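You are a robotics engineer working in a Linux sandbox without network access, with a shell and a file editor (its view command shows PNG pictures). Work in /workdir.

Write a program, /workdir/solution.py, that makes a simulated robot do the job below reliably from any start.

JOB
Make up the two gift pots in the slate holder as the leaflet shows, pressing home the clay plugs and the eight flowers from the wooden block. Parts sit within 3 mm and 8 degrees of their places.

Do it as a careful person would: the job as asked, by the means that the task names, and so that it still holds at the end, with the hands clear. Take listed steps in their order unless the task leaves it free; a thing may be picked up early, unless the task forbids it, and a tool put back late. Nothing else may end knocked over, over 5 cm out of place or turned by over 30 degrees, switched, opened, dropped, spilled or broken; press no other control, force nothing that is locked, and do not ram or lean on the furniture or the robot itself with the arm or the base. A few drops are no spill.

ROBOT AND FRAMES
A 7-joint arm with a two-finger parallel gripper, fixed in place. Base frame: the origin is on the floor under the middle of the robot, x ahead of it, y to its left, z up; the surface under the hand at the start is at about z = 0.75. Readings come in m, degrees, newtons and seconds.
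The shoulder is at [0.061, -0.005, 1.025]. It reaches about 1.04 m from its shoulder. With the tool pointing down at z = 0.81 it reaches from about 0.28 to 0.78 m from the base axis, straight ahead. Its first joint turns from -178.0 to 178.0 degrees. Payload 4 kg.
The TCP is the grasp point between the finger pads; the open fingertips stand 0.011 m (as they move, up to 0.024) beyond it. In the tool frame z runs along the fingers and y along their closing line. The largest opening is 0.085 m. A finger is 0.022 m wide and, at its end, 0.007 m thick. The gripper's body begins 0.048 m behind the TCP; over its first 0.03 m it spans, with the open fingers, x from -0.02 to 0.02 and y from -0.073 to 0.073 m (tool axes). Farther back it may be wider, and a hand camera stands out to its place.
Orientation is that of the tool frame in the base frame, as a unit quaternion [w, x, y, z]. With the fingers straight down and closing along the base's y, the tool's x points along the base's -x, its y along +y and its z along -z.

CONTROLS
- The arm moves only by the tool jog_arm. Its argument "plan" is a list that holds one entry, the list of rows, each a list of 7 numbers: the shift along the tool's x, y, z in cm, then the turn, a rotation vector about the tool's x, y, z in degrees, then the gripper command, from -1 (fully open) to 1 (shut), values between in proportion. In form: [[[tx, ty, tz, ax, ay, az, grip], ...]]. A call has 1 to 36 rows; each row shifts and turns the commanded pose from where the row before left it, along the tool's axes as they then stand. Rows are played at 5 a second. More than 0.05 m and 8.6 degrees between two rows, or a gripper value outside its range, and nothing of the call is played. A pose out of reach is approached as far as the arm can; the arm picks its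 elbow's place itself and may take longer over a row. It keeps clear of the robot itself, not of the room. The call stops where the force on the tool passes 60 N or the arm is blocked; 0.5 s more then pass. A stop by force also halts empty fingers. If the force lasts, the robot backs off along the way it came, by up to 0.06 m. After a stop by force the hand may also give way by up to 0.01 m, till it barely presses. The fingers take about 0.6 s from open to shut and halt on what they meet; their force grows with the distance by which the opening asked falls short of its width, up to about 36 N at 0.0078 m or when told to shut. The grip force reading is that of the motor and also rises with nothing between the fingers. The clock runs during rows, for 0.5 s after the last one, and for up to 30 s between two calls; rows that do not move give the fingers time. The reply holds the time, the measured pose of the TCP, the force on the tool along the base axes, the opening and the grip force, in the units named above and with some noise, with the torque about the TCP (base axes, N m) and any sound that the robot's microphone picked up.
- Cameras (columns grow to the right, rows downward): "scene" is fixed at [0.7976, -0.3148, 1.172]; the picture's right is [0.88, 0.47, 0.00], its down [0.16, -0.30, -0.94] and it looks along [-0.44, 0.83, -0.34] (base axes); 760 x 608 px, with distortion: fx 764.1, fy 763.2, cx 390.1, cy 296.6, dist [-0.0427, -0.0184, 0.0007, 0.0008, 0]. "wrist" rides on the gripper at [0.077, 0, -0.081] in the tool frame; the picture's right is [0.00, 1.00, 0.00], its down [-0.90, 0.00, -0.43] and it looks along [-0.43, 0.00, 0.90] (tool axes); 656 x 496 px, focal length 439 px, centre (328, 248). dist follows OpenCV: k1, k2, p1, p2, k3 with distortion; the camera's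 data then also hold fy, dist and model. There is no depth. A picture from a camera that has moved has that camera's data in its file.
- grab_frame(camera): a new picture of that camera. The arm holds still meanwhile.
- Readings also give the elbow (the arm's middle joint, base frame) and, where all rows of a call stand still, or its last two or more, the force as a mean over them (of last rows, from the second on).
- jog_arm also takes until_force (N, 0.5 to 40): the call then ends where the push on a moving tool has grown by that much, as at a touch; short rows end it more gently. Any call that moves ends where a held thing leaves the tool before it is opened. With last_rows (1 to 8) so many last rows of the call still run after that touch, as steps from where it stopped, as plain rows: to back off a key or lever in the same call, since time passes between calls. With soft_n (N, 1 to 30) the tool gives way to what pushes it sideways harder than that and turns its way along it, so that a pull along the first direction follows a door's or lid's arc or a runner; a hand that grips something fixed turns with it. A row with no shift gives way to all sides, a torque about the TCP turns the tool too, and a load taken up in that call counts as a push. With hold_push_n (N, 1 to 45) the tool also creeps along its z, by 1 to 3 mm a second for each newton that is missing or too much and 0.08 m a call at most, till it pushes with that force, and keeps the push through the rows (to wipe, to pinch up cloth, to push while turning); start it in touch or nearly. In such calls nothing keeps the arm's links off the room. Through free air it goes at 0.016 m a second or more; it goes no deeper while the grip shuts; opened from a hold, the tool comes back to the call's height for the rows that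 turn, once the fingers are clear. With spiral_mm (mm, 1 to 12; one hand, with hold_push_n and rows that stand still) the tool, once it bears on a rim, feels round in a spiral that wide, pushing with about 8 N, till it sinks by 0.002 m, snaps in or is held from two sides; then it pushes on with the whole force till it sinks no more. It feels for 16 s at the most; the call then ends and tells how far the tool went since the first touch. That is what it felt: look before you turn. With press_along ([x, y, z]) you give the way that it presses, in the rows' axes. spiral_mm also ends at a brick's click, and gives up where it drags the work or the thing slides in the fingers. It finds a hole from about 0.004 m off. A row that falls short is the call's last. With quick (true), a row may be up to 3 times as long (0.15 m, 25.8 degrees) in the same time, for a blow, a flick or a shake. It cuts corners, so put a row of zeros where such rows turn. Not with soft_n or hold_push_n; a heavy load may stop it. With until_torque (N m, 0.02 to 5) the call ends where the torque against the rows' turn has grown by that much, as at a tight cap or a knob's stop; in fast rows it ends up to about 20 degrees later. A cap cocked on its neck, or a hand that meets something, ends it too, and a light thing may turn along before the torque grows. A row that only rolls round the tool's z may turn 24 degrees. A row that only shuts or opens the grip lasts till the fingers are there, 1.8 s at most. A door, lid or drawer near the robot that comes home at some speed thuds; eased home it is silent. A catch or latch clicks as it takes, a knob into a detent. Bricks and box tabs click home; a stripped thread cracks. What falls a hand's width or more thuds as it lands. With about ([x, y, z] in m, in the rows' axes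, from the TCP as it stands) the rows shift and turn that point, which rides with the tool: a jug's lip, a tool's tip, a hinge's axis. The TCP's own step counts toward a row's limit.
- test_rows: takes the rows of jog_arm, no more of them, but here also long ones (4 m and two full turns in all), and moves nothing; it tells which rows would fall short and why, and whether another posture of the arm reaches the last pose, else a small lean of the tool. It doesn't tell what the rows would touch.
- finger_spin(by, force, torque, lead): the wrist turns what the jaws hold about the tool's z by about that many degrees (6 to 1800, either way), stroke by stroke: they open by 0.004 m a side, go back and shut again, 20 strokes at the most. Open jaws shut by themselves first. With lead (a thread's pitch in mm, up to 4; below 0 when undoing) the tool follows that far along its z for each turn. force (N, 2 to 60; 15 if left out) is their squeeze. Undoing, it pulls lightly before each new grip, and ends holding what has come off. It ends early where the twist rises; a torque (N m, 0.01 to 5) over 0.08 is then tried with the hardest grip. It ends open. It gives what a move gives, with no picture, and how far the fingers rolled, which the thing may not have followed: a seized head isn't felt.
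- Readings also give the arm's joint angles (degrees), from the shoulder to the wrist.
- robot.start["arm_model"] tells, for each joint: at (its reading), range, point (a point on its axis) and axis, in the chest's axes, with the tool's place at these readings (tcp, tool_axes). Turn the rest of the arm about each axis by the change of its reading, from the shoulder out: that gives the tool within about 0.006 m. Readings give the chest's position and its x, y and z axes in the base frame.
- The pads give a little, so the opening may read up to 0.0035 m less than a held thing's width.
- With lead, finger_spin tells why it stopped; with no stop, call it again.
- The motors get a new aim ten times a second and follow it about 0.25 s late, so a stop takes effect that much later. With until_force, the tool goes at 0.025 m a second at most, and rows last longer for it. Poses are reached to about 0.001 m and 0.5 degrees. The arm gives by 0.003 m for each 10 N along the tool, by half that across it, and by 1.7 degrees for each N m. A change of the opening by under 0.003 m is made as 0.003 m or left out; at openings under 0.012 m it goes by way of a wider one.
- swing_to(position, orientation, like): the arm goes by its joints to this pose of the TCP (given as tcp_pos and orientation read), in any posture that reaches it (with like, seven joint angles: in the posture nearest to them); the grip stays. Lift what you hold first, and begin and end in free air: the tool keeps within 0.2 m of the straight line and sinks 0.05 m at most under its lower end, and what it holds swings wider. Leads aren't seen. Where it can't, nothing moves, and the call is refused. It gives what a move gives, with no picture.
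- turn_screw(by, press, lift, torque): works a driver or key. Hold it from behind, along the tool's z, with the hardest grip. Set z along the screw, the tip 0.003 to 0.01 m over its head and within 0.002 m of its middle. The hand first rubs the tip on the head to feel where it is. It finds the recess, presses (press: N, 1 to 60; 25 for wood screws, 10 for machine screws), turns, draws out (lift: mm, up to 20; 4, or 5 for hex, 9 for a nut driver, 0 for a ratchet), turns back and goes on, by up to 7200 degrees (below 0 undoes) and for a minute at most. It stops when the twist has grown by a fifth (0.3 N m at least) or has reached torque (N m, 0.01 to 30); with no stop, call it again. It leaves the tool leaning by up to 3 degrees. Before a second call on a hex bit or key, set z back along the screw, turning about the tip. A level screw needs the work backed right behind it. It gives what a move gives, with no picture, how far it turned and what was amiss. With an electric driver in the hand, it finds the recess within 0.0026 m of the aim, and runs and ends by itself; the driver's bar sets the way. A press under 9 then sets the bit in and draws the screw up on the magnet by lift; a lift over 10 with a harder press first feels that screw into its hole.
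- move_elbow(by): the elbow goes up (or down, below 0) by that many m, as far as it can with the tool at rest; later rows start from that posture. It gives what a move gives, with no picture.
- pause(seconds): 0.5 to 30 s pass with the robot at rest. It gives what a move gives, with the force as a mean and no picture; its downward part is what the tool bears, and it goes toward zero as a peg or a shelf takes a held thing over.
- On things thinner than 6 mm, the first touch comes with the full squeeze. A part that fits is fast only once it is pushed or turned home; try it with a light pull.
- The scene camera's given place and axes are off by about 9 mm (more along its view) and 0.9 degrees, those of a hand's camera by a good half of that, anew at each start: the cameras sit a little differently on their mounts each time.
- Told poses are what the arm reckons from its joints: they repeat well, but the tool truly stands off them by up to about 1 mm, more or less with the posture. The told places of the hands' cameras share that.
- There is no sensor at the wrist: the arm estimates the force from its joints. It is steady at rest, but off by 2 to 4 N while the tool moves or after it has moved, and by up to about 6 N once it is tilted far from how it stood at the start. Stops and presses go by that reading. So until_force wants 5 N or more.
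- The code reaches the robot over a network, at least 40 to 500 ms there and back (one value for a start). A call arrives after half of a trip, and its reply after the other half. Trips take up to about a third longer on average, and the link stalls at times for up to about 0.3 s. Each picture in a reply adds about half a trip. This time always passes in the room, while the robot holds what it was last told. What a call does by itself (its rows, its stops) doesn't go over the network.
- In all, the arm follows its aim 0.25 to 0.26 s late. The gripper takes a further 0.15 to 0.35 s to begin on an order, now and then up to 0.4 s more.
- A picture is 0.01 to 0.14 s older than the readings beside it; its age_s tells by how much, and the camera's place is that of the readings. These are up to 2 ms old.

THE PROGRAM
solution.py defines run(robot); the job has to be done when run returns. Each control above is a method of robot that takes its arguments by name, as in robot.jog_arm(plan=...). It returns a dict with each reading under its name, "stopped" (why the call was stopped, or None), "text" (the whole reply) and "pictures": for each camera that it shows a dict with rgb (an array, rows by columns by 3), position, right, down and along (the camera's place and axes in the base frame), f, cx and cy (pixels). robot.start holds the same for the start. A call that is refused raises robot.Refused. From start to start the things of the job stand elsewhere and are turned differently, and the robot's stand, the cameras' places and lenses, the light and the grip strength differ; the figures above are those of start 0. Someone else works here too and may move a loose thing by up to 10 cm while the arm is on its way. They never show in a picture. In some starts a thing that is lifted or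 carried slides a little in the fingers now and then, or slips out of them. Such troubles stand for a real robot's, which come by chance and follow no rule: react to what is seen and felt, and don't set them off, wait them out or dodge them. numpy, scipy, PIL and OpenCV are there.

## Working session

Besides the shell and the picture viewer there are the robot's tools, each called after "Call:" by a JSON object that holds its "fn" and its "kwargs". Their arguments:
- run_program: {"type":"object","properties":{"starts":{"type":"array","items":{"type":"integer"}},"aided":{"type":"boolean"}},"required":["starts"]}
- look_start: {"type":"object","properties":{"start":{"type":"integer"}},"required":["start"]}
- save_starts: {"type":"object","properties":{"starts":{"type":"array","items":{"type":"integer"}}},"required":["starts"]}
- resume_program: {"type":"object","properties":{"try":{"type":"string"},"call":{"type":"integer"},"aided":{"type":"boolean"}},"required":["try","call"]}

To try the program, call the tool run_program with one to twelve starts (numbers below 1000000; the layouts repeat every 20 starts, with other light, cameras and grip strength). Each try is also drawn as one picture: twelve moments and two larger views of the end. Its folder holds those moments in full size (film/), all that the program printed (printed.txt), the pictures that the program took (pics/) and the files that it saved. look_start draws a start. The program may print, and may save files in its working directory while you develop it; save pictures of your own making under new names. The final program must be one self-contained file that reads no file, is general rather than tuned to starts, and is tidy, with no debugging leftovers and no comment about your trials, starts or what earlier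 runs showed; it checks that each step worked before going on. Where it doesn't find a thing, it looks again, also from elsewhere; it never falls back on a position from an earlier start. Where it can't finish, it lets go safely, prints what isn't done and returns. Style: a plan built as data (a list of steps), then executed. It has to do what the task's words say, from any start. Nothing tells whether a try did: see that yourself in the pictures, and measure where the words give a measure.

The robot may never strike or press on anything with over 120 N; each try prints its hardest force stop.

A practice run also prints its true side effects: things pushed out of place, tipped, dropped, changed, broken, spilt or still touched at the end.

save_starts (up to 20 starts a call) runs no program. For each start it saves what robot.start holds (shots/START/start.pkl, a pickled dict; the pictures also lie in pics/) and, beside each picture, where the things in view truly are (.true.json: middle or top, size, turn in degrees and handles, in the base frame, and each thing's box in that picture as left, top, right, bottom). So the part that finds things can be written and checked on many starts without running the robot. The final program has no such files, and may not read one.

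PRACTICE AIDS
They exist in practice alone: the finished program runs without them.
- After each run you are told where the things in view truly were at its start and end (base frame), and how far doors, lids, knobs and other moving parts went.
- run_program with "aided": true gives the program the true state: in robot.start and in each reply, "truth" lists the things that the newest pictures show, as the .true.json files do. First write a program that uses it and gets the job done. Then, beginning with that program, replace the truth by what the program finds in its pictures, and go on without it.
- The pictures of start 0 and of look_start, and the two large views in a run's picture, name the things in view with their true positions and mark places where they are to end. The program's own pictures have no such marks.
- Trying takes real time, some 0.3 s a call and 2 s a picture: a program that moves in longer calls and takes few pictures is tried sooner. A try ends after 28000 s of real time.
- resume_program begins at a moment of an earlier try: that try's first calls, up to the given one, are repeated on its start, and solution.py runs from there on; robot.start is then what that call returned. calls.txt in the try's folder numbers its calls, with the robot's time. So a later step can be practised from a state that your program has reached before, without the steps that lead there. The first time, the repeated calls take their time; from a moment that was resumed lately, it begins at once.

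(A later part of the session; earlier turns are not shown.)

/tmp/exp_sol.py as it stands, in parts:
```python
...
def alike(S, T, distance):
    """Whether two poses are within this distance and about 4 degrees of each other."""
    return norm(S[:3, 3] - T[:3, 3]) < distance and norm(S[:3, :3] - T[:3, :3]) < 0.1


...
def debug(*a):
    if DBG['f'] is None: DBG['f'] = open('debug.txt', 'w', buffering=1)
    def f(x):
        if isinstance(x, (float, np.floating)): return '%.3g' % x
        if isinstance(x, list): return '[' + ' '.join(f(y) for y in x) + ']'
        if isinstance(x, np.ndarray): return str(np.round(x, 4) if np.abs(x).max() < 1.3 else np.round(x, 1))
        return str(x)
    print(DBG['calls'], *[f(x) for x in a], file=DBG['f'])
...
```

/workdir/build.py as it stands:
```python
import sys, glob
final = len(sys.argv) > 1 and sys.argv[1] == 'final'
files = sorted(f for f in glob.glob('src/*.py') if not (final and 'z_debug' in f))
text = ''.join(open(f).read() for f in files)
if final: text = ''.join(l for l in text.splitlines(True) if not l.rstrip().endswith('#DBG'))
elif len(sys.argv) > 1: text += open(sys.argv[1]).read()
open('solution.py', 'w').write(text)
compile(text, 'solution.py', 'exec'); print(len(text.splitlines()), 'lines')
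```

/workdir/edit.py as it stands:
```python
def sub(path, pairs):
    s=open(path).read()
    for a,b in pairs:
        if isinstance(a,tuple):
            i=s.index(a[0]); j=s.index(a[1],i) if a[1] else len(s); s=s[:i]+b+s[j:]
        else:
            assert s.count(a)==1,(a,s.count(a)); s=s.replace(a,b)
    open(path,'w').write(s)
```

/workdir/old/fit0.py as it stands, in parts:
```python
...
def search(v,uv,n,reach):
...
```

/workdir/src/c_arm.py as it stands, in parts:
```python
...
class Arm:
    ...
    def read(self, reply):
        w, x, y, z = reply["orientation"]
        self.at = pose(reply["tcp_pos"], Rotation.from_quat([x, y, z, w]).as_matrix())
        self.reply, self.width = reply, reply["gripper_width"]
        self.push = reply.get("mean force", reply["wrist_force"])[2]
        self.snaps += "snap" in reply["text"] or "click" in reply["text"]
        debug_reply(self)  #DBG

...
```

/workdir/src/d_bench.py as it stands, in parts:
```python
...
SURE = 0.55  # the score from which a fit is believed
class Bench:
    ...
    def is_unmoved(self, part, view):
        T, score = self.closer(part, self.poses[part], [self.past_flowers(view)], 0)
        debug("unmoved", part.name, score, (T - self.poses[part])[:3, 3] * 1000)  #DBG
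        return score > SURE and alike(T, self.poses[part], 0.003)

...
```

Call:
{"fn": "run_program", "kwargs": {"starts": [129,122], "aided": true}}

```text
start 129: the program ran to its end; ended at 613 s after 370 calls; force stops 0; side effects: none; picture: runs/044_start129/film.png
truly, at the start (base frame, m): slate pot holder middle [0.255, 0.55, 0.774], turned -45.0 degrees; white gift pot middle [0.026, 0.618, 0.786], turned -4.0 degrees; blue gift pot middle [0.187, 0.738, 0.786], turned 38.0 degrees; green clay plug middle [0.109, 0.498, 0.788], turned -42.0 degrees; wired bunny tail middle [0.329, 0.313, 0.801], turned -45.0 degrees; wired bunny tail middle [0.407, 0.306, 0.801], turned -45.0 degrees; wired bunny tail middle [0.4, 0.383, 0.801], turned -45.0 degrees; wired cotton boll middle [0.477, 0.375, 0.815], turned -45.0 degrees; brown clay plug middle [0.214, 0.445, 0.788], turned 65.0 degrees; wired statice sprig middle [0.371, 0.27, 0.798], turned -45.0 degrees; wired statice sprig middle [0.364, 0.348, 0.798], turned -45.0 degrees; wired statice sprig middle [0.442, 0.341, 0.798], turned -45.0 degrees; wired straw flower middle [0.433, 0.419, 0.814], turned -45.0 degrees; flower block middle [0.403, 0.345, 0.771], turned -45.0 degrees
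truly, at the end (base frame, m): slate pot holder middle [0.255, 0.55, 0.774], turned -45.0 degrees; white gift pot middle [0.216, 0.587, 0.796], turned -21.0 degrees; blue gift pot middle [0.29, 0.514, 0.796], turned 24.0 degrees; green clay plug middle [0.216, 0.587, 0.802], turned -48.0 degrees; wired bunny tail middle [0.231, 0.583, 0.854], turned -108.0 degrees; wired bunny tail middle [0.205, 0.577, 0.854], turned -16.0 degrees; wired bunny tail middle [0.213, 0.602, 0.854], turned -5.0 degrees; wired cotton boll middle [0.216, 0.587, 0.869], turned 42.0 degrees; brown clay plug middle [0.29, 0.514, 0.802], turned 75.0 degrees; wired statice sprig middle [0.286, 0.528, 0.851], turned -16.0 degrees; wired statice sprig middle [0.304, 0.51, 0.851], turned -112.0 degrees; wired statice sprig middle [0.279, 0.503, 0.851], turned -7.0 degrees; wired straw flower middle [0.29, 0.514, 0.868], turned -37.0 degrees; grey project board middle [0.226, 0.522, 0.754], turned -45.0 degrees; gift pot pair leaflet middle [0.47, 0.682, 0.883], turned -45.0 degrees; flower block middle [0.395, 0.35, 0.771], turned -46.0 degrees
bunny tail into the green plug, back left: the bunny tail sticks in the flower block
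statice into the brown plug, back right: the statice sprig sticks in the flower block
Both gift pots are made up.

start 122: the program ran to its end; ended at 631 s after 384 calls; force stops 0; side effects: none; picture: runs/044_start122/film.png
truly, at the start (base frame, m): slate pot holder middle [0.415, 0.547, 0.774], turned -43.0 degrees; white gift pot middle [0.031, 0.554, 0.786], turned -166.0 degrees; blue gift pot middle [0.257, 0.421, 0.786], turned 134.0 degrees; green clay plug middle [0.106, 0.675, 0.788], turned -94.0 degrees; wired bunny tail middle [0.455, 0.242, 0.801], turned -42.0 degrees; wired bunny tail middle [0.534, 0.239, 0.801], turned -42.0 degrees; wired bunny tail middle [0.523, 0.316, 0.801], turned -42.0 degrees; wired cotton boll middle [0.6, 0.312, 0.815], turned -42.0 degrees; brown clay plug middle [0.182, 0.569, 0.788], turned 80.0 degrees; wired statice sprig middle [0.5, 0.202, 0.798], turned -42.0 degrees; wired statice sprig middle [0.489, 0.279, 0.798], turned -42.0 degrees; wired statice sprig middle [0.567, 0.276, 0.798], turned -42.0 degrees; wired straw flower middle [0.555, 0.352, 0.814], turned -42.0 degrees; flower block middle [0.528, 0.277, 0.771], turned -42.0 degrees
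truly, at the end (base frame, m): slate pot holder middle [0.416, 0.547, 0.774], turned -43.0 degrees; white gift pot middle [0.377, 0.582, 0.796], turned 149.0 degrees; blue gift pot middle [0.452, 0.513, 0.796], turned 124.0 degrees; green clay plug middle [0.377, 0.582, 0.802], turned -164.0 degrees; wired bunny tail middle [0.391, 0.579, 0.854], turned -104.0 degrees; wired bunny tail middle [0.366, 0.571, 0.854], turned -7.0 degrees; wired bunny tail middle [0.372, 0.597, 0.854], turned 8.0 degrees; wired cotton boll middle [0.377, 0.582, 0.869], turned 48.0 degrees; brown clay plug middle [0.452, 0.513, 0.802], turned 78.0 degrees; wired statice sprig middle [0.448, 0.527, 0.851], turned 2.0 degrees; wired statice sprig middle [0.467, 0.509, 0.851], turned -85.0 degrees; wired statice sprig middle [0.442, 0.501, 0.851], turned -18.0 degrees; wired straw flower middle [0.452, 0.513, 0.868], turned -26.0 degrees; gift pot pair leaflet middle [0.6, 0.614, 0.883], turned -45.0 degrees; grey project board middle [0.342, 0.445, 0.754], turned -42.0 degrees; flower block middle [0.525, 0.281, 0.771], turned -43.0 degrees
green plug into the white pot: the green plug slipped out of the fingers
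bunny tail into the green plug, back left: the bunny tail sticks in the flower block
statice into the brown plug, back right: the statice sprig sticks in the flower block
Both gift pots are made up.
```

```bash
cd /workdir && for s in 129 122; do grep -h "unmoved\|BIAS\|SETBACK\| centre " runs/044_start$s/debug.txt | cut -c1-100 | awk '{printf "%s | ", $0} /unmoved/{print ""}'; echo; done; python3 end_check.py 044; python3 final_check.py 044 | cut -c1-400
```

```text
24 centre -0.206 | 39 centre -0.128 | 54 centre 0.41 | 85 centre 0.381 | 115 BIAS 0.0022 | 115 centre 2.13 | 116 centre -0.064 | 119 unmoved flower block 0.854 [-0.0904 -0.2259  0.0211] | 
141 BIAS -0.0026 | 141 centre -3.01 | 142 centre 0.0966 | 145 unmoved flower block 0.188 [0.5306 0.6624 1.0197] | 
148 SETBACK the bunny tail sticks in the flower block | 159 centre -0.128 | 162 unmoved flower block 0.904 [ 0.0383 -0.2007  0.2538] | 
184 BIAS 0.003 | 184 centre 2.27 | 185 centre 0.0738 | 188 unmoved flower block 0.828 [ 0.046  -0.3627  0.2516] | 
210 BIAS -0.002 | 210 centre -2.01 | 211 centre -0.248 | 214 unmoved flower block 0.909 [-1.0466  0.7295  0.3062] | 
237 BIAS 0.0022 | 237 centre 2.65 | 238 centre -0.885 | 239 centre 0.176 | 242 unmoved flower block 0.913 [-0.2168 -0.5349 -0.334 ] | 
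264 BIAS -0.0026 | 264 centre -2.08 | 265 centre -0.505 | 268 unmoved flower block 0.532 [-1.9  0.9  2.2] | 
271 SETBACK the statice sprig sticks in the flower block | 282 centre -0.255 | 285 unmoved flower block 0.844 [-0.3271 -0.296   0.0876] | 
308 BIAS 0.003 | 308 centre 3.27 | 309 centre -0.42 | 312 unmoved flower block 0.909 [-0.5994 -0.3419  0.219 ] | 
334 BIAS -0.002 | 334 centre -2.98 | 335 centre 0.343 | 338 unmoved flower block 0.92 [-0.1599 -0.1117  0.2793] | 

24 centre -0.0294 | 39 centre 0.239 | 54 centre 0.109 | 57 SETBACK the green plug slipped out of the fingers | 68 centre 1.14 | 69 centre 0.246 | 99 centre -0.401 | 128 BIAS 0.0022 | 128 centre 1.71 | 129 centre 0.294 | 132 unmoved flower block 0.822 [-0.2492  0.0139 -0.3119] | 
155 BIAS -0.0026 | 155 centre -2.29 | 156 centre -0.532 | 159 unmoved flower block 0.34 [ 1.4  0.6 -1.2] | 
162 SETBACK the bunny tail sticks in the flower block | 173 centre -0.157 | 176 unmoved flower block 0.901 [-0.0386  0.0531 -0.0825] | 
199 BIAS 0.003 | 199 centre 3.25 | 200 centre -0.355 | 203 unmoved flower block 0.862 [ 0.0776 -0.8988  0.2121] | 
225 BIAS -0.002 | 225 centre -2.73 | 226 centre 0.0821 | 229 unmoved flower block 0.898 [-1.5  0.9  0.4] | 
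251 BIAS 0.0022 | 251 centre 2.2 | 252 centre 0.206 | 255 unmoved flower block 0.853 [-0.5083 -0.185   0.0449] | 
278 BIAS -0.0026 | 278 centre -2.67 | 279 centre 0.0219 | 282 unmoved flower block 0.353 [-0.4 -2.7  0.3] | 
285 SETBACK the statice sprig sticks in the flower block | 296 centre -0.113 | 299 unmoved flower block 0.851 [-0.6981 -0.2203  0.12  ] | 
322 BIAS 0.003 | 322 centre 3.21 | 323 centre -0.206 | 326 unmoved flower block 0.922 [-0.4924  0.0874  0.6167] | 
348 BIAS -0.002 | 348 centre -1.67 | 349 centre -0.457 | 352 unmoved flower block 0.909 [-0.1446  0.3396  0.5661] | 

044_start122 whi 1.1 | blu 2.5 | gre 1.1 -1° | bro 2.5 +1° | bun 1.8 | bun 1.6 | bun 1.6 | sta 1.9 | sta 1.8 | sta 2.0 | cot 1.1 | str 2.5
044_start129 whi 2.2 | blu 1.9 | gre 2.2 -3° | bro 1.9 +0° | bun 2.8 | bun 1.7 | bun 1.5 | sta 2.2 | sta 2.4 | sta 1.9 | cot 2.2 | str 1.9
runs/044_start122
   white 34:0.3,-1.7 79:-0.4,-2.4 94:0.3,-1.7 194:-0.4,-1
   blue 49:-0.4,-1.1 79:-1.1,-1.8 109:-1.1,-0.4 273:-1.8,-1 317:-1.1,-0.4 343:-1.8,-1 369:-2.5,-0.3
   green 79:-0.4,-2.4,0 94:0.3,-1.7,0 150:0.3,-1.7,-1 194:-0.4,-1,-1 220:-0.4,-1,0 343:-0.4,-1,-1
   brown 109:-1.1,-0.4,-2 123:-1.1,-0.4,-3 246:-1.1,-0.4,-4 273:-1.8,-1,0 317:-1.1,-0.4,1 343:-1.8,-1,1 369:-2.5,-0.3,1
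runs/044_start129
   white 34:-0.3,-1.4 80:-1,-0.7 136:-1.7,-1.4
   blue 49:-1.1,-1.4 110:-0.4,-0.7 232:-1.1,-1.4 303:-1.8,-0.7
   green 64:-0.3,-1.4,-2 80:-1,-0.7,-2 136:-1.7,-1.4,-4 179:-1.7,-1.4,-3
   brown 95:-1.1,-1.4,-1 110:-0.4,-0.7,0 232:-1.1,-1.4,-2 259:-1.1,-1.4,0 303:-1.8,-0.7,0
```

```bash
cd /workdir && python3 - <<'EOF'
from edit import sub
sub('src/d_bench.py', [("return score > SURE and alike(T, self.poses[part], 0.003)", "return score > 0.66 and alike(T, self.poses[part], 0.003)")])
EOF
cat > t_end.py <<'EOF'
import sys,glob,re,numpy as np
def vec(s): return np.array([float(x) for x in re.search(r'\[(.*?)\]',s).group(1).split()])
outer=[15*np.array([np.cos(b),np.sin(b)]) for b in np.radians([-90,30,150])]
for d in sorted(sum([glob.glob(f'runs/{a}_*') for a in sys.argv[1:]],[])):
    L=open(d+'/debug.txt').read().split('===== see that')[1:]; out=[]
    for part,x in zip(L[-2:],(-52,52)):
        ls=part.split('\n'); h=[l for l in ls if 'fit slate' in l][-1]; p=[l for l in ls if 'fit' in l and 'plug' in l][-1]; sk=float([l for l in ls if ' skew ' in l][-1].split()[-1])
        a=np.radians(float(h.split('yaw')[1].split()[0])); R=np.array([[np.cos(a),np.sin(a)],[-np.sin(a),np.cos(a)]])
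        e=R@(vec(p)-vec(h))[:2]*1000-[x,0]; s=np.radians(sk); Q=np.array([[np.cos(s),-np.sin(s)],[np.sin(s),np.cos(s)]])
        out.append('off %.1f skew %+.1f worst flower %.1f'%(np.hypot(*e),sk,max(np.hypot(*(e+Q@o-o)) for o in outer)))
    print(d[5:],' | '.join(out))
EOF
python3 t_end.py 039 044
```

```text
039_start107 off 1.5 skew -1.1 worst flower 1.6 | off 1.1 skew -0.8 worst flower 1.3
039_start111 off 0.8 skew -2.3 worst flower 1.4 | off 0.9 skew -1.4 worst flower 1.3
039_start112 off 2.1 skew -1.8 worst flower 2.6 | off 2.5 skew +1.0 worst flower 2.7
039_start113 off 0.6 skew -1.8 worst flower 1.0 | off 0.6 skew +0.1 worst flower 0.6
039_start114 off 0.4 skew +2.7 worst flower 1.0 | off 0.9 skew +1.8 worst flower 1.2
039_start115 off 0.4 skew -1.1 worst flower 0.7 | off 0.5 skew +0.8 worst flower 0.7
039_start116 off 1.8 skew +1.2 worst flower 2.1 | off 2.0 skew -2.6 worst flower 2.7
039_start117 off 1.2 skew -2.1 worst flower 1.7 | off 0.5 skew +1.1 worst flower 0.8
039_start118 off 0.8 skew -1.3 worst flower 1.1 | off 1.5 skew +0.4 worst flower 1.6
039_start119 off 1.2 skew -1.2 worst flower 1.5 | off 1.7 skew +1.4 worst flower 1.9
044_start122 off 0.4 skew +0.4 worst flower 0.5 | off 1.4 skew +1.9 worst flower 1.9
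044_start129 off 1.7 skew -2.7 worst flower 2.3 | off 0.7 skew +0.4 worst flower 0.7
```

```bash
cd /workdir && python3 build.py
```

```text
1544 lines
```

Call:
{"fn": "run_program", "kwargs": {"starts": [130,131,132,133,134,135,136,137,138,139,140,141], "aided": true}}

```text
start 130: the program ran to its end; ended at 578 s after 335 calls; force stops 0; side effects: none; picture: runs/045_start130/film.png
truly, at the start (base frame, m): slate pot holder middle [0.236, 0.546, 0.774], turned 40.0 degrees; white gift pot middle [0.008, 0.685, 0.786], turned -174.0 degrees; blue gift pot middle [0.404, 0.653, 0.786], turned 7.0 degrees; green clay plug middle [0.31, 0.439, 0.788], turned 112.0 degrees; wired bunny tail middle [0.431, 0.341, 0.801], turned -41.0 degrees; wired bunny tail middle [0.509, 0.339, 0.801], turned -41.0 degrees; wired bunny tail middle [0.497, 0.416, 0.801], turned -41.0 degrees; wired cotton boll middle [0.574, 0.413, 0.815], turned -41.0 degrees; brown clay plug middle [0.413, 0.432, 0.788], turned 127.0 degrees; wired statice sprig middle [0.476, 0.302, 0.798], turned -41.0 degrees; wired statice sprig middle [0.463, 0.379, 0.798], turned -41.0 degrees; wired statice sprig middle [0.542, 0.377, 0.798], turned -41.0 degrees; wired straw flower middle [0.529, 0.453, 0.814], turned -41.0 degrees; flower block middle [0.502, 0.378, 0.771], turned -41.0 degrees; grey project board middle [0.315, 0.543, 0.754], turned -41.0 degrees
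truly, at the end (base frame, m): slate pot holder middle [0.236, 0.546, 0.774], turned 40.0 degrees; white gift pot middle [0.196, 0.511, 0.796], turned 159.0 degrees; blue gift pot middle [0.276, 0.58, 0.796], turned 19.0 degrees; green clay plug middle [0.196, 0.511, 0.802], turned 160.0 degrees; wired bunny tail middle [0.201, 0.525, 0.854], turned -16.0 degrees; wired bunny tail middle [0.206, 0.5, 0.854], turned -1.0 degrees; wired bunny tail middle [0.181, 0.509, 0.854], turned 74.0 degrees; wired cotton boll middle [0.196, 0.511, 0.869], turned -1.0 degrees; brown clay plug middle [0.276, 0.58, 0.802], turned 162.0 degrees; wired statice sprig middle [0.261, 0.577, 0.851], turned -87.0 degrees; wired statice sprig middle [0.281, 0.594, 0.851], turned 7.0 degrees; wired statice sprig middle [0.286, 0.569, 0.851], turned 1.0 degrees; wired straw flower middle [0.276, 0.58, 0.868], turned -14.0 degrees; grey project board middle [0.315, 0.543, 0.754], turned -41.0 degrees; flower block middle [0.502, 0.378, 0.771], turned -41.0 degrees; gift pot pair leaflet middle [0.541, 0.753, 0.883], turned -45.0 degrees
Both gift pots are made up.

start 131: the program ran to its end; ended at 573 s after 330 calls; force stops 0; side effects: none; picture: runs/045_start131/film.png
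truly, at the start (base frame, m): slate pot holder middle [0.405, 0.438, 0.774], turned 90.0 degrees; white gift pot middle [0.246, 0.306, 0.786], turned 150.0 degrees; blue gift pot middle [0.188, 0.694, 0.786], turned -86.0 degrees; green clay plug middle [0.087, 0.656, 0.788], turned 14.0 degrees; wired bunny tail middle [0.429, 0.195, 0.801], turned -45.0 degrees; wired bunny tail middle [0.507, 0.189, 0.801], turned -45.0 degrees; wired bunny tail middle [0.5, 0.266, 0.801], turned -45.0 degrees; wired cotton boll middle [0.576, 0.259, 0.815], turned -45.0 degrees; brown clay plug middle [-0.004, 0.511, 0.788], turned 30.0 degrees; wired statice sprig middle [0.472, 0.153, 0.798], turned -45.0 degrees; wired statice sprig middle [0.464, 0.231, 0.798], turned -45.0 degrees; wired statice sprig middle [0.542, 0.224, 0.798], turned -45.0 degrees; wired straw flower middle [0.533, 0.301, 0.814], turned -45.0 degrees; grey project board middle [0.325, 0.403, 0.754], turned -45.0 degrees; statice sprig middle [0.1, 0.806, 0.793], turned -135.0 degrees; small cotton boll middle [0.09, 0.81, 0.788], turned -135.0 degrees
truly, at the end (base frame, m): slate pot holder middle [0.405, 0.438, 0.774], turned 90.0 degrees; white gift pot middle [0.404, 0.386, 0.796], turned 134.0 degrees; blue gift pot middle [0.403, 0.491, 0.796], turned -115.0 degrees; green clay plug middle [0.404, 0.386, 0.802], turned -31.0 degrees; wired bunny tail middle [0.419, 0.386, 0.854], turned -108.0 degrees; wired bunny tail middle [0.396, 0.373, 0.854], turned -18.0 degrees; wired bunny tail middle [0.397, 0.399, 0.854], turned 17.0 degrees; wired cotton boll middle [0.404, 0.386, 0.869], turned -12.0 degrees; brown clay plug middle [0.403, 0.491, 0.802], turned -29.0 degrees; wired statice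 sprig middle [0.396, 0.503, 0.851], turned 26.0 degrees; wired statice sprig middle [0.418, 0.491, 0.851], turned -71.0 degrees; wired statice sprig middle [0.396, 0.477, 0.851], turned -18.0 degrees; wired straw flower middle [0.403, 0.491, 0.868], turned -15.0 degrees; grey project board middle [0.325, 0.403, 0.754], turned -45.0 degrees; gift pot pair leaflet middle [0.576, 0.576, 0.883], turned -45.0 degrees; flower block middle [0.503, 0.228, 0.771], turned -45.0 degrees
Both gift pots are made up.

start 132: the program ran to its end; ended at 626 s after 357 calls; force stops 0; side effects: none; picture: runs/045_start132/film.png
truly, at the start (base frame, m): slate pot holder middle [0.37, 0.398, 0.774], turned -34.0 degrees; white gift pot middle [0.03, 0.657, 0.776], turned -154.0 degrees; blue gift pot middle [0.277, 0.703, 0.786], turned -94.0 degrees; green clay plug middle [0.125, 0.387, 0.788], turned -130.0 degrees; wired bunny tail middle [0.445, 0.195, 0.801], turned -45.0 degrees; wired bunny tail middle [0.523, 0.189, 0.801], turned -45.0 degrees; wired bunny tail middle [0.515, 0.266, 0.801], turned -45.0 degrees; wired cotton boll middle [0.592, 0.259, 0.815], turned -45.0 degrees; brown clay plug middle [0.176, 0.543, 0.788], turned -82.0 degrees; wired statice sprig middle [0.487, 0.153, 0.798], turned -45.0 degrees; wired statice sprig middle [0.48, 0.231, 0.798], turned -45.0 degrees; wired statice sprig middle [0.558, 0.224, 0.798], turned -45.0 degrees; wired straw flower middle [0.549, 0.301, 0.814], turned -45.0 degrees; flower block middle [0.518, 0.228, 0.771], turned -45.0 degrees; grey project board middle [0.34, 0.403, 0.754], turned -45.0 degrees; gift pot pair leaflet middle [0.566, 0.581, 0.883], turned -45.0 degrees
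truly, at the end (base frame, m): slate pot holder middle [0.37, 0.398, 0.774], turned -34.0 degrees; white gift pot middle [0.325, 0.426, 0.796], turned 80.0 degrees; blue gift pot middle [0.412, 0.369, 0.796], turned -126.0 degrees; green clay plug middle [0.325, 0.426, 0.802], turned -151.0 degrees; wired bunny tail middle [0.34, 0.426, 0.854], turned 89.0 degrees; wired bunny tail middle [0.318, 0.414, 0.854], turned -2.0 degrees; wired bunny tail middle [0.318, 0.44, 0.854], turned 15.0 degrees; wired cotton boll middle [0.325, 0.426, 0.869], turned 16.0 degrees; brown clay plug middle [0.412, 0.369, 0.802], turned -153.0 degrees; wired statice sprig middle [0.405, 0.382, 0.851], turned 16.0 degrees; wired statice sprig middle [0.427, 0.368, 0.851], turned -75.0 degrees; wired statice sprig middle [0.404, 0.356, 0.851], turned -14.0 degrees; wired straw flower middle [0.412, 0.369, 0.868], turned -31.0 degrees; grey project board middle [0.34, 0.403, 0.754], turned -45.0 degrees; flower block middle [0.518, 0.228, 0.771], turned -45.0 degrees; gift pot pair leaflet middle [0.566, 0.581, 0.883], turned -45.0 degrees
brown plug into the blue pot: the fingers did not get the brown plug
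Both gift pots are made up.

start 133: the program ran to its end; ended at 708 s after 380 calls; force stops 0; side effects: none; picture: runs/045_start133/film.png
truly, at the start (base frame, m): slate pot holder middle [0.382, 0.053, 0.774], turned -75.0 degrees; white gift pot middle [0.457, 0.391, 0.786], turned 165.0 degrees; blue gift pot middle [0.32, 0.383, 0.786], turned -167.0 degrees; green clay plug middle [0.477, 0.252, 0.788], turned 180.0 degrees; wired bunny tail middle [0.4, -0.117, 0.801], turned -90.0 degrees; wired bunny tail middle [0.45, -0.178, 0.801], turned -90.0 degrees; wired bunny tail middle [0.5, -0.118, 0.801], turned -90.0 degrees; wired cotton boll middle [0.548, -0.178, 0.815], turned -90.0 degrees; brown clay plug middle [0.597, 0.164, 0.788], turned 132.0 degrees; wired statice sprig middle [0.4, -0.177, 0.798], turned -90.0 degrees; wired statice sprig middle [0.45, -0.118, 0.798], turned -90.0 degrees; wired statice sprig middle [0.5, -0.178, 0.798], turned -90.0 degrees; wired straw flower middle [0.549, -0.118, 0.814], turned -90.0 degrees; grey project board middle [0.476, 0.102, 0.754], turned -90.0 degrees
truly, at the end (base frame, m): slate pot holder middle [0.382, 0.053, 0.774], turned -75.0 degrees; white gift pot middle [0.37, 0.104, 0.796], turned 136.0 degrees; blue gift pot middle [0.395, 0.002, 0.796], turned 133.0 degrees; green clay plug middle [0.37, 0.104, 0.802], turned 165.0 degrees; wired bunny tail middle [0.373, 0.118, 0.854], turned 14.0 degrees; wired bunny tail middle [0.38, 0.093, 0.854], turned -58.0 degrees; wired bunny tail middle [0.355, 0.1, 0.854], turned -88.0 degrees; wired cotton boll middle [0.37, 0.104, 0.869], turned -60.0 degrees; brown clay plug middle [0.395, 0.002, 0.802], turned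 166.0 degrees; wired statice sprig middle [0.38, -0.002, 0.851], turned -76.0 degrees; wired statice sprig middle [0.398, 0.017, 0.851], turned 14.0 degrees; wired statice sprig middle [0.405, -0.008, 0.851], turned -71.0 degrees; wired straw flower middle [0.386, -0.021, 0.853], turned 72.0 degrees; grey project board middle [0.476, 0.102, 0.754], turned -90.0 degrees; flower block middle [0.475, -0.148, 0.771], turned -91.0 degrees
straw flower into the brown plug, middle: the straw flower slipped out of the fingers
straw flower into the brown plug, middle: the fingers did not get the straw flower
straw flower into the brown plug, middle: the fingers did not get the straw flower
straw flower into the brown plug, middle: the fingers did not get the straw flower
straw flower into the brown plug, middle: the fingers did not get the straw flower
straw flower into the brown plug, middle: the fingers did not get the straw flower
Not done: straw flower into the brown plug, middle; see that the white pot faces the front; see that the blue pot faces the front

start 134: the program ran to its end; ended at 640 s after 326 calls; force stops 0; side effects: none; picture: runs/045_start134/film.png
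truly, at the start (base frame, m): slate pot holder middle [0.494, 0.302, 0.774], turned -115.0 degrees; white gift pot middle [0.348, 0.34, 0.786], turned -102.0 degrees; blue gift pot middle [0.332, 0.677, 0.786], turned -70.0 degrees; green clay plug middle [0.112, 0.488, 0.788], turned -142.0 degrees; wired bunny tail middle [0.538, 0.166, 0.801], turned -43.0 degrees; wired bunny tail middle [0.616, 0.162, 0.801], turned -43.0 degrees; wired bunny tail middle [0.607, 0.239, 0.801], turned -43.0 degrees; wired cotton boll middle [0.683, 0.234, 0.815], turned -43.0 degrees; brown clay plug middle [0.161, 0.559, 0.788], turned -9.0 degrees; wired statice sprig middle [0.582, 0.125, 0.798], turned -43.0 degrees; wired statice sprig middle [0.572, 0.203, 0.798], turned -43.0 degrees; wired statice sprig middle [0.65, 0.198, 0.798], turned -43.0 degrees; wired straw flower middle [0.64, 0.275, 0.814], turned -43.0 degrees; flower block middle [0.611, 0.2, 0.771], turned -43.0 degrees; grey project board middle [0.429, 0.372, 0.754], turned -43.0 degrees; gift pot pair leaflet middle [0.647, 0.576, 0.883], turned -45.0 degrees
truly, at the end (base frame, m): slate pot holder middle [0.494, 0.302, 0.774], turned -115.0 degrees; white gift pot middle [0.516, 0.349, 0.796], turned -113.0 degrees; blue gift pot middle [0.472, 0.255, 0.796], turned -93.0 degrees; green clay plug middle [0.516, 0.349, 0.802], turned 126.0 degrees; wired bunny tail middle [0.517, 0.334, 0.854], turned 23.0 degrees; wired bunny tail middle [0.502, 0.355, 0.854], turned -34.0 degrees; wired bunny tail middle [0.528, 0.358, 0.854], turned -54.0 degrees; wired cotton boll middle [0.516, 0.349, 0.869], turned -36.0 degrees; brown clay plug middle [0.472, 0.255, 0.802], turned 6.0 degrees; wired statice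 sprig middle [0.458, 0.261, 0.851], turned -119.0 degrees; wired statice sprig middle [0.484, 0.264, 0.851], turned 56.0 degrees; wired statice sprig middle [0.473, 0.24, 0.851], turned -49.0 degrees; wired straw flower middle [0.472, 0.255, 0.868], turned -34.0 degrees; grey project board middle [0.429, 0.372, 0.754], turned -43.0 degrees; flower block middle [0.611, 0.201, 0.771], turned -43.0 degrees; gift pot pair leaflet middle [0.647, 0.576, 0.883], turned -45.0 degrees
Both gift pots are made up.

start 135: the program ran to its end; ended at 754 s after 357 calls; force stops 0; side effects: none; picture: runs/045_start135/film.png
truly, at the start (base frame, m): slate pot holder middle [0.454, -0.075, 0.774], turned -151.0 degrees; white gift pot middle [0.526, 0.393, 0.776], turned 111.0 degrees; blue gift pot middle [0.334, 0.171, 0.786], turned 172.0 degrees; green clay plug middle [0.432, 0.081, 0.788], turned -178.0 degrees; wired bunny tail middle [0.39, -0.231, 0.801], turned -90.0 degrees; wired bunny tail middle [0.44, -0.291, 0.801], turned -90.0 degrees; wired bunny tail middle [0.49, -0.231, 0.801], turned -90.0 degrees; wired cotton boll middle [0.539, -0.29, 0.815], turned -90.0 degrees; brown clay plug middle [0.612, 0.145, 0.788], turned 178.0 degrees; wired statice sprig middle [0.39, -0.291, 0.798], turned -90.0 degrees; wired statice sprig middle [0.44, -0.23, 0.798], turned -90.0 degrees; wired statice sprig middle [0.49, -0.29, 0.798], turned -90.0 degrees; wired straw flower middle [0.539, -0.23, 0.814], turned -90.0 degrees; flower block middle [0.465, -0.26, 0.771], turned -90.0 degrees
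truly, at the end (base frame, m): slate pot holder middle [0.454, -0.075, 0.774], turned -151.0 degrees; white gift pot middle [0.5, -0.049, 0.796], turned -23.0 degrees; blue gift pot middle [0.409, -0.1, 0.796], turned 126.0 degrees; green clay plug middle [0.5, -0.049, 0.802], turned -151.0 degrees; wired bunny tail middle [0.493, -0.036, 0.854], turned 57.0 degrees; wired bunny tail middle [0.515, -0.05, 0.854], turned -43.0 degrees; wired bunny tail middle [0.492, -0.062, 0.854], turned -32.0 degrees; wired cotton boll middle [0.5, -0.049, 0.869], turned -62.0 degrees; brown clay plug middle [0.409, -0.1, 0.802], turned 89.0 degrees; wired statice sprig middle [0.424, -0.1, 0.851], turned -75.0 degrees; wired statice sprig middle [0.401, -0.113, 0.851], turned 14.0 degrees; wired statice sprig middle [0.401, -0.087, 0.851], turned -88.0 degrees; wired straw flower middle [0.409, -0.1, 0.868], turned -79.0 degrees; grey project board middle [0.465, -0.01, 0.754], turned -90.0 degrees; flower block middle [0.465, -0.26, 0.771], turned -90.0 degrees; gift pot pair leaflet middle [0.757, -0.043, 0.883], turned -91.0 degrees
Both gift pots are made up.

start 136: the program ran to its end; ended at 554 s after 327 calls; force stops 0; side effects: none; picture: runs/045_start136/film.png
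truly, at the start (base frame, m): slate pot holder middle [0.313, 0.464, 0.774], turned -42.0 degrees; white gift pot middle [0.308, 0.616, 0.786], turned -47.0 degrees; blue gift pot middle [0.062, 0.703, 0.786], turned -88.0 degrees; green clay plug middle [0.266, 0.375, 0.788], turned -137.0 degrees; wired bunny tail middle [0.4, 0.231, 0.801], turned -42.0 degrees; wired bunny tail middle [0.478, 0.228, 0.801], turned -42.0 degrees; wired bunny tail middle [0.467, 0.305, 0.801], turned -42.0 degrees; wired cotton boll middle [0.545, 0.301, 0.815], turned -42.0 degrees; brown clay plug middle [0.127, 0.45, 0.788], turned -96.0 degrees; wired statice sprig middle [0.444, 0.191, 0.798], turned -42.0 degrees; wired statice sprig middle [0.433, 0.268, 0.798], turned -42.0 degrees; wired statice sprig middle [0.511, 0.265, 0.798], turned -42.0 degrees; wired straw flower middle [0.499, 0.342, 0.814], turned -42.0 degrees; flower block middle [0.472, 0.266, 0.771], turned -42.0 degrees; grey project board middle [0.287, 0.434, 0.754], turned -42.0 degrees
truly, at the end (base frame, m): slate pot holder middle [0.314, 0.464, 0.774], turned -42.0 degrees; white gift pot middle [0.276, 0.499, 0.796], turned -60.0 degrees; blue gift pot middle [0.352, 0.428, 0.796], turned -116.0 degrees; green clay plug middle [0.276, 0.499, 0.802], turned -163.0 degrees; wired bunny tail middle [0.29, 0.496, 0.854], turned 80.0 degrees; wired bunny tail middle [0.265, 0.488, 0.854], turned 3.0 degrees; wired bunny tail middle [0.271, 0.514, 0.854], turned 7.0 degrees; wired cotton boll middle [0.276, 0.499, 0.869], turned 34.0 degrees; brown clay plug middle [0.352, 0.428, 0.802], turned -164.0 degrees; wired statice sprig middle [0.348, 0.443, 0.851], turned 5.0 degrees; wired statice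 sprig middle [0.367, 0.425, 0.851], turned -100.0 degrees; wired statice sprig middle [0.342, 0.417, 0.851], turned -25.0 degrees; wired straw flower middle [0.352, 0.428, 0.868], turned -24.0 degrees; grey project board middle [0.287, 0.434, 0.754], turned -42.0 degrees; gift pot pair leaflet middle [0.554, 0.594, 0.883], turned -44.0 degrees; flower block middle [0.472, 0.266, 0.771], turned -42.0 degrees
Both gift pots are made up.

start 137: the program ran to its end; ended at 712 s after 322 calls; force stops 0; side effects: none; picture: runs/045_start137/film.png
truly, at the start (base frame, m): slate pot holder middle [0.19, 0.515, 0.774], turned 31.0 degrees; white gift pot middle [0.324, 0.632, 0.786], turned 96.0 degrees; blue gift pot middle [0.22, 0.749, 0.786], turned 36.0 degrees; green clay plug middle [0.213, 0.362, 0.788], turned -126.0 degrees; wired bunny tail middle [0.39, 0.3, 0.801], turned -43.0 degrees; wired bunny tail middle [0.468, 0.296, 0.801], turned -43.0 degrees; wired bunny tail middle [0.458, 0.373, 0.801], turned -43.0 degrees; wired cotton boll middle [0.535, 0.368, 0.815], turned -43.0 degrees; brown clay plug middle [-0.018, 0.69, 0.788], turned 19.0 degrees; wired statice sprig middle [0.434, 0.259, 0.798], turned -43.0 degrees; wired statice sprig middle [0.424, 0.337, 0.798], turned -43.0 degrees; wired statice sprig middle [0.502, 0.332, 0.798], turned -43.0 degrees; wired straw flower middle [0.491, 0.409, 0.814], turned -43.0 degrees; flower block middle [0.463, 0.334, 0.771], turned -43.0 degrees
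truly, at the end (base frame, m): slate pot holder middle [0.19, 0.515, 0.774], turned 31.0 degrees; white gift pot middle [0.144, 0.489, 0.796], turned 114.0 degrees; blue gift pot middle [0.234, 0.543, 0.796], turned 37.0 degrees; green clay plug middle [0.144, 0.489, 0.802], turned -88.0 degrees; wired bunny tail middle [0.151, 0.502, 0.854], turned -27.0 degrees; wired bunny tail middle [0.152, 0.476, 0.854], turned 5.0 degrees; wired bunny tail middle [0.129, 0.489, 0.854], turned 64.0 degrees; wired cotton boll middle [0.144, 0.489, 0.869], turned 6.0 degrees; brown clay plug middle [0.234, 0.543, 0.802], turned 32.0 degrees; wired statice sprig middle [0.219, 0.543, 0.851], turned 81.0 degrees; wired statice sprig middle [0.242, 0.556, 0.851], turned -27.0 degrees; wired statice sprig middle [0.242, 0.53, 0.851], turned -8.0 degrees; wired straw flower middle [0.234, 0.543, 0.868], turned -12.0 degrees; grey project board middle [0.279, 0.504, 0.754], turned -43.0 degrees; flower block middle [0.463, 0.334, 0.771], turned -43.0 degrees
Both gift pots are made up.

start 138: the program ran to its end; ended at 253 s after 102 calls; force stops 0; side effects: none; picture: runs/045_start138/film.png
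truly, at the start (base frame, m): slate pot holder middle [0.237, 0.515, 0.774], turned -122.0 degrees; white gift pot middle [0.006, 0.483, 0.786], turned -145.0 degrees; blue gift pot middle [0.165, 0.667, 0.786], turned -50.0 degrees; green clay plug middle [0.398, 0.526, 0.788], turned -104.0 degrees; wired bunny tail middle [0.39, 0.243, 0.801], turned -41.0 degrees; wired bunny tail middle [0.468, 0.241, 0.801], turned -41.0 degrees; wired bunny tail middle [0.456, 0.318, 0.801], turned -41.0 degrees; wired cotton boll middle [0.532, 0.316, 0.815], turned -41.0 degrees; brown clay plug middle [0.248, 0.372, 0.788], turned 17.0 degrees; wired statice sprig middle [0.435, 0.204, 0.798], turned -41.0 degrees; wired statice sprig middle [0.423, 0.281, 0.798], turned -41.0 degrees; wired statice sprig middle [0.501, 0.279, 0.798], turned -41.0 degrees; wired straw flower middle [0.487, 0.356, 0.814], turned -41.0 degrees; grey project board middle [0.273, 0.444, 0.754], turned -41.0 degrees
truly, at the end (base frame, m): slate pot holder middle [0.237, 0.516, 0.774], turned -122.0 degrees; white gift pot middle [0.264, 0.56, 0.796], turned -162.0 degrees; blue gift pot middle [0.209, 0.472, 0.796], turned -53.0 degrees; green clay plug middle [0.379, 0.429, 0.788], turned -137.0 degrees; wired bunny tail middle [0.39, 0.243, 0.801], turned -41.0 degrees; wired bunny tail middle [0.468, 0.241, 0.801], turned -41.0 degrees; wired bunny tail middle [0.456, 0.318, 0.801], turned -41.0 degrees; wired cotton boll middle [0.532, 0.317, 0.815], turned -41.0 degrees; brown clay plug middle [0.248, 0.372, 0.788], turned 17.0 degrees; wired statice sprig middle [0.435, 0.204, 0.798], turned -41.0 degrees; wired statice sprig middle [0.423, 0.281, 0.798], turned -41.0 degrees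; wired statice sprig middle [0.501, 0.279, 0.798], turned -41.0 degrees; wired straw flower middle [0.487, 0.356, 0.814], turned -41.0 degrees; grey project board middle [0.273, 0.444, 0.754], turned -41.0 degrees; gift pot pair leaflet middle [0.505, 0.647, 0.883], turned -45.0 degrees; flower block middle [0.461, 0.28, 0.771], turned -41.0 degrees
green plug into the white pot: the green plug does not go in
green plug into the white pot: the green plug does not go in
green plug into the white pot: the green plug does not go in
green plug into the white pot: the green plug does not go in
green plug into the white pot: the green plug does not go in
green plug into the white pot: the green plug does not go in
Not done: green plug into the white pot; press the green plug home; brown plug into the blue pot; press the brown plug home; bunny tail into the green plug, front; bunny tail into the green plug, back left; bunny tail into the green plug, back right; statice into the brown plug, front; statice into the brown plug, back left; statice into the brown plug, back right; cotton boll into the green plug, middle; straw flower into the brown plug, middle; see that the white pot faces the front; see that the blue pot faces the front

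start 139: the program ran to its end; ended at 704 s after 321 calls; force stops 0; side effects: none; picture: runs/045_start139/film.png
truly, at the start (base frame, m): slate pot holder middle [0.469, 0.04, 0.774], turned 81.0 degrees; white gift pot middle [0.453, 0.346, 0.786], turned 99.0 degrees; blue gift pot middle [0.35, 0.031, 0.786], turned -106.0 degrees; green clay plug middle [0.342, 0.12, 0.788], turned -136.0 degrees; wired bunny tail middle [0.395, -0.206, 0.801], turned -86.0 degrees; wired bunny tail middle [0.449, -0.263, 0.801], turned -86.0 degrees; wired bunny tail middle [0.495, -0.2, 0.801], turned -86.0 degrees; wired cotton boll middle [0.548, -0.256, 0.815], turned -86.0 degrees; brown clay plug middle [0.298, 0.266, 0.788], turned 165.0 degrees; wired statice sprig middle [0.399, -0.266, 0.798], turned -86.0 degrees; wired statice sprig middle [0.445, -0.203, 0.798], turned -86.0 degrees; wired statice sprig middle [0.499, -0.259, 0.798], turned -86.0 degrees; wired straw flower middle [0.544, -0.196, 0.814], turned -86.0 degrees; grey project board middle [0.456, 0.019, 0.754], turned -86.0 degrees
truly, at the end (base frame, m): slate pot holder middle [0.469, 0.04, 0.774], turned 81.0 degrees; white gift pot middle [0.459, -0.012, 0.796], turned 59.0 degrees; blue gift pot middle [0.477, 0.092, 0.796], turned -115.0 degrees; green clay plug middle [0.459, -0.012, 0.802], turned -159.0 degrees; wired bunny tail middle [0.474, -0.014, 0.854], turned -140.0 degrees; wired bunny tail middle [0.45, -0.023, 0.854], turned -23.0 degrees; wired bunny tail middle [0.454, 0.002, 0.854], turned 24.0 degrees; wired cotton boll middle [0.459, -0.012, 0.869], turned -50.0 degrees; brown clay plug middle [0.477, 0.092, 0.802], turned 82.0 degrees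; wired statice sprig middle [0.471, 0.106, 0.851], turned 42.0 degrees; wired statice sprig middle [0.492, 0.09, 0.851], turned -76.0 degrees; wired statice sprig middle [0.468, 0.08, 0.851], turned -57.0 degrees; wired straw flower middle [0.477, 0.092, 0.868], turned -51.0 degrees; grey project board middle [0.456, 0.019, 0.754], turned -86.0 degrees; flower block middle [0.472, -0.231, 0.771], turned -86.0 degrees; gift pot pair leaflet middle [0.762, -0.06, 0.883], turned -90.0 degrees
Both gift pots are made up.

start 140: the program ran to its end; ended at 684 s after 407 calls; force stops 0; side effects: none; picture: runs/045_start140/film.png
truly, at the start (base frame, m): slate pot holder middle [0.554, 0.44, 0.774], turned -6.0 degrees; white gift pot middle [0.122, 0.634, 0.776], turned -173.0 degrees; blue gift pot middle [0.254, 0.657, 0.786], turned 122.0 degrees; green clay plug middle [0.288, 0.454, 0.788], turned -130.0 degrees; wired bunny tail middle [0.569, 0.208, 0.801], turned -44.0 degrees; wired bunny tail middle [0.647, 0.203, 0.801], turned -44.0 degrees; wired bunny tail middle [0.638, 0.281, 0.801], turned -44.0 degrees; wired cotton boll middle [0.715, 0.275, 0.815], turned -43.0 degrees; brown clay plug middle [0.305, 0.754, 0.788], turned 83.0 degrees; wired statice sprig middle [0.613, 0.167, 0.798], turned -44.0 degrees; wired statice sprig middle [0.603, 0.244, 0.798], turned -44.0 degrees; wired statice sprig middle [0.681, 0.239, 0.798], turned -44.0 degrees; wired straw flower middle [0.671, 0.316, 0.814], turned -44.0 degrees
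truly, at the end (base frame, m): slate pot holder middle [0.554, 0.44, 0.774], turned -6.0 degrees; white gift pot middle [0.502, 0.446, 0.796], turned 61.0 degrees; blue gift pot middle [0.606, 0.433, 0.796], turned 72.0 degrees; green clay plug middle [0.502, 0.446, 0.802], turned -127.0 degrees; wired bunny tail middle [0.516, 0.452, 0.854], turned -49.0 degrees; wired bunny tail middle [0.5, 0.431, 0.854], turned -23.0 degrees; wired bunny tail middle [0.49, 0.455, 0.854], turned -9.0 degrees; wired cotton boll middle [0.715, 0.275, 0.815], turned -44.0 degrees; brown clay plug middle [0.606, 0.433, 0.802], turned -20.0 degrees; wired statice sprig middle [0.62, 0.436, 0.851], turned -79.0 degrees; wired statice sprig middle [0.601, 0.402, 0.842], turned -27.0 degrees; wired statice sprig middle [0.596, 0.444, 0.851], turned -37.0 degrees; wired straw flower middle [0.671, 0.316, 0.814], turned -44.0 degrees; grey project board middle [0.461, 0.414, 0.754], turned -44.0 degrees; gift pot pair leaflet middle [0.682, 0.612, 0.883], turned -45.0 degrees; flower block middle [0.642, 0.242, 0.771], turned -44.0 degrees
statice into the brown plug, back right: the fingers did not get the statice sprig
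statice into the brown plug, back right: the fingers did not get the statice sprig
statice into the brown plug, back right: the fingers did not get the statice sprig
statice into the brown plug, back right: something is in the way to the statice sprig
statice into the brown plug, back right: the fingers did not get the statice sprig
statice into the brown plug, back right: the fingers did not get the statice sprig
Not done: statice into the brown plug, back right; cotton boll into the green plug, middle; straw flower into the brown plug, middle; see that the white pot faces the front; see that the blue pot faces the front

start 141: the program ran to its end; ended at 702 s after 359 calls; force stops 0; side effects: none; picture: runs/045_start141/film.png
truly, at the start (base frame, m): slate pot holder middle [0.316, 0.362, 0.774], turned -89.0 degrees; white gift pot middle [0.008, 0.662, 0.776], turned -158.0 degrees; blue gift pot middle [0.245, 0.734, 0.786], turned 124.0 degrees; green clay plug middle [0.382, 0.615, 0.788], turned 64.0 degrees; wired bunny tail middle [0.458, 0.255, 0.801], turned -43.0 degrees; wired bunny tail middle [0.536, 0.25, 0.801], turned -43.0 degrees; wired bunny tail middle [0.527, 0.328, 0.801], turned -43.0 degrees; wired cotton boll middle [0.603, 0.322, 0.815], turned -43.0 degrees; brown clay plug middle [0.165, 0.684, 0.788], turned 134.0 degrees; wired statice sprig middle [0.502, 0.214, 0.798], turned -43.0 degrees; wired statice sprig middle [0.493, 0.291, 0.798], turned -43.0 degrees; wired statice sprig middle [0.571, 0.286, 0.798], turned -43.0 degrees; wired straw flower middle [0.56, 0.364, 0.814], turned -44.0 degrees; flower block middle [0.531, 0.289, 0.771], turned -43.0 degrees
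truly, at the end (base frame, m): slate pot holder middle [0.316, 0.362, 0.774], turned -89.0 degrees; white gift pot middle [0.316, 0.415, 0.796], turned 113.0 degrees; blue gift pot middle [0.317, 0.311, 0.796], turned 99.0 degrees; green clay plug middle [0.316, 0.415, 0.802], turned 31.0 degrees; wired bunny tail middle [0.324, 0.402, 0.854], turned 60.0 degrees; wired bunny tail middle [0.301, 0.415, 0.854], turned -11.0 degrees; wired bunny tail middle [0.324, 0.428, 0.854], turned -41.0 degrees; wired cotton boll middle [0.316, 0.415, 0.869], turned -10.0 degrees; brown clay plug middle [0.317, 0.311, 0.802], turned 153.0 degrees; wired statice sprig middle [0.302, 0.31, 0.851], turned -99.0 degrees; wired statice sprig middle [0.324, 0.324, 0.851], turned 65.0 degrees; wired statice sprig middle [0.325, 0.298, 0.851], turned -24.0 degrees; wired straw flower middle [0.317, 0.311, 0.868], turned -24.0 degrees; grey project board middle [0.35, 0.461, 0.754], turned -43.0 degrees; flower block middle [0.531, 0.289, 0.771], turned -44.0 degrees
brown plug into the blue pot: the fingers did not get the brown plug
Both gift pots are made up.
```

```bash
cd /workdir && awk '/===== green plug into/{c++} c>=1 && c<=2' runs/045_start138/debug.txt | cut -c1-230 | head -50; grep -n "sits\|fit white" runs/045_start138/debug.txt | cut -c1-200
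```

```text
53 ===== green plug into the white pot
54   jog 147 [208.8 470.8 886.7] F [-1.6 -2.1 -0.7] w 70.8 g 0 J3 -25.7 J7 -15
54 choose [0.3989 0.5271 0.8219] roll 2.74 lean 0.000115 gap 0.0168 cost 0.0276
55   jog 150 [398.5 526.9 892. ] F [-1.3 -1 -1] w 70.8 g 0 J3 -20.2 J7 -6.3
56   direct 0.842 searched 0.843
56 fit green plug [0.397  0.526  0.7835] yaw 16.2 tilt 0.1 score 0.842 err [-1 -0 -4.5] 0.196 0
57   jog 153 [397.7 526.1 872. ] F [0.2 -0.1 -0.3] w 70.8 g 0 J3 -20.1 J7 -6.4
58   jog 156 [397.6 526.6 821. ] F [-0.4 -1.4 -1.2] w 70.8 g 0.2 J3 -19 J7 -8
58 centre -0.17
59   jog 159 [397.6 526.3 820.7] F [-0.6 -1.7 -1.4] w 48.8 g 28 J3 -18.9 J7 -8
60   jog 160 [397.7 526.1 841.3] F [-1 -1.5 -1.3] w 48.8 g 27.4 J3 -19.2 J7 -7.7
60 choose [0.2643 0.5598 0.8398] roll -28.7 lean 0.445 gap 0.00195 cost 8.82
61   jog 164 [264.1 559.3 920.2] F [0.1 -0.3 0.5] w 48.8 g 27.2 J3 -17.2 J7 -36.4
62 fit green plug [0.2628 0.5584 0.8828] yaw -2.0 tilt 0.4 score 0.662 err [-1.2 -0.6 -4.2] 0.0127 0
62 hold green plug [-0.4 -0.3 62.2] change [0.5 0 -3.4] 0.257 truth in hand [-0.4 0.1 33.2] mine [-0.4 -0.1 33.8] tilt 0
62   direct 0.789 searched 0.737
62 fit slate holder [0.2363 0.5154 0.7683] yaw -122.1 tilt 0.1 score 0.789 err [-0.7 0.4 -5.7] -0.0748 0
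63   jog 166 [264.9 559.6 884.6] F [-0.8 -0.8 -1] w 48.8 g 27.6 J3 -16.7 J7 -36.8
64   jog 170 [263.3 560.8 844.4] F [-0.6 -1.2 0.1] w 48.8 g 27.4 J3 -15.8 J7 -37.7 stopped in row 14: the force on the tool changed by as much as was asked; the commanded pose now lies on the row's line, as far along as the tool g
64 SETBACK the green plug does not go in
65   jog 173 [264.  560.5 949.6] F [-1.5 0 -0.8] w 48.8 g 27.5 J3 -16.5 J7 -35.8
65 ===== green plug into the white pot
65 choose [0.2641 0.5598 0.835 ] roll -28.4 lean 0.37 gap 0 cost 30.1
66   jog 175 [263.3 560.2 915.2] F [-1.7 -0.8 -2.2] w 48.8 g 27.4 J3 -16.1 J7 -36.4
67 fit green plug [0.262  0.559  0.8777] yaw -2.3 tilt 0.4 score 0.672 err [-2 -1 -4.3] -0.256 0
67 hold green plug [-0.4 -0.2 62.1] change [-0 0.1 -0] 0.149 truth in hand [0.3 0.2 33.2] mine [-0.4 -0.1 33.8] tilt 0
67   direct 0.757 searched 0.738
67 fit slate holder [0.2364 0.5152 0.7684] yaw -122.0 tilt 0.1 score 0.757 err [-0.6 0.2 -5.6] 0.0174 0
68   jog 178 [264.6 559.4 885.5] F [-1.3 -1.3 -0.8] w 48.8 g 27.5 J3 -16 J7 -36.4
69   jog 181 [264.3 558.9 844.4] F [-1.5 -1.4 0.6] w 48.8 g 27.4 J3 -15.4 J7 -36.9 stopped in row 13: the force on the tool changed by as much as was asked; the commanded pose now lies on the row's line, as far along as the tool g
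69 SETBACK the green plug does not go in
70   jog 184 [264.  559.  950.2] F [-0.9 -0.6 -0.9] w 48.8 g 27.6 J3 -16.1 J7 -35.2
47:22 fit white pot [0.0055 0.4826 0.7816] yaw 0.0 tilt 0.0 score 0.901 err [-0.5 -0.4 -4.4] 25 0
62:32 fit white pot [0.2652 0.5631 0.8762] yaw -17.4 tilt 0.7 score 0.657 err [-0.8 -0.9 -3.8] 25.6 0
72:38 fit white pot [0.263  0.5584 0.7915] yaw -17.1 tilt 0.0 score 0.915 err [-1 -0.6 -4.5] 24.9 0
73:38 sits white pot [-1.0925 -0.7887  0.1558] 0
98:53 sits blue pot [-0.2146 -0.603   0.0944] 0
```

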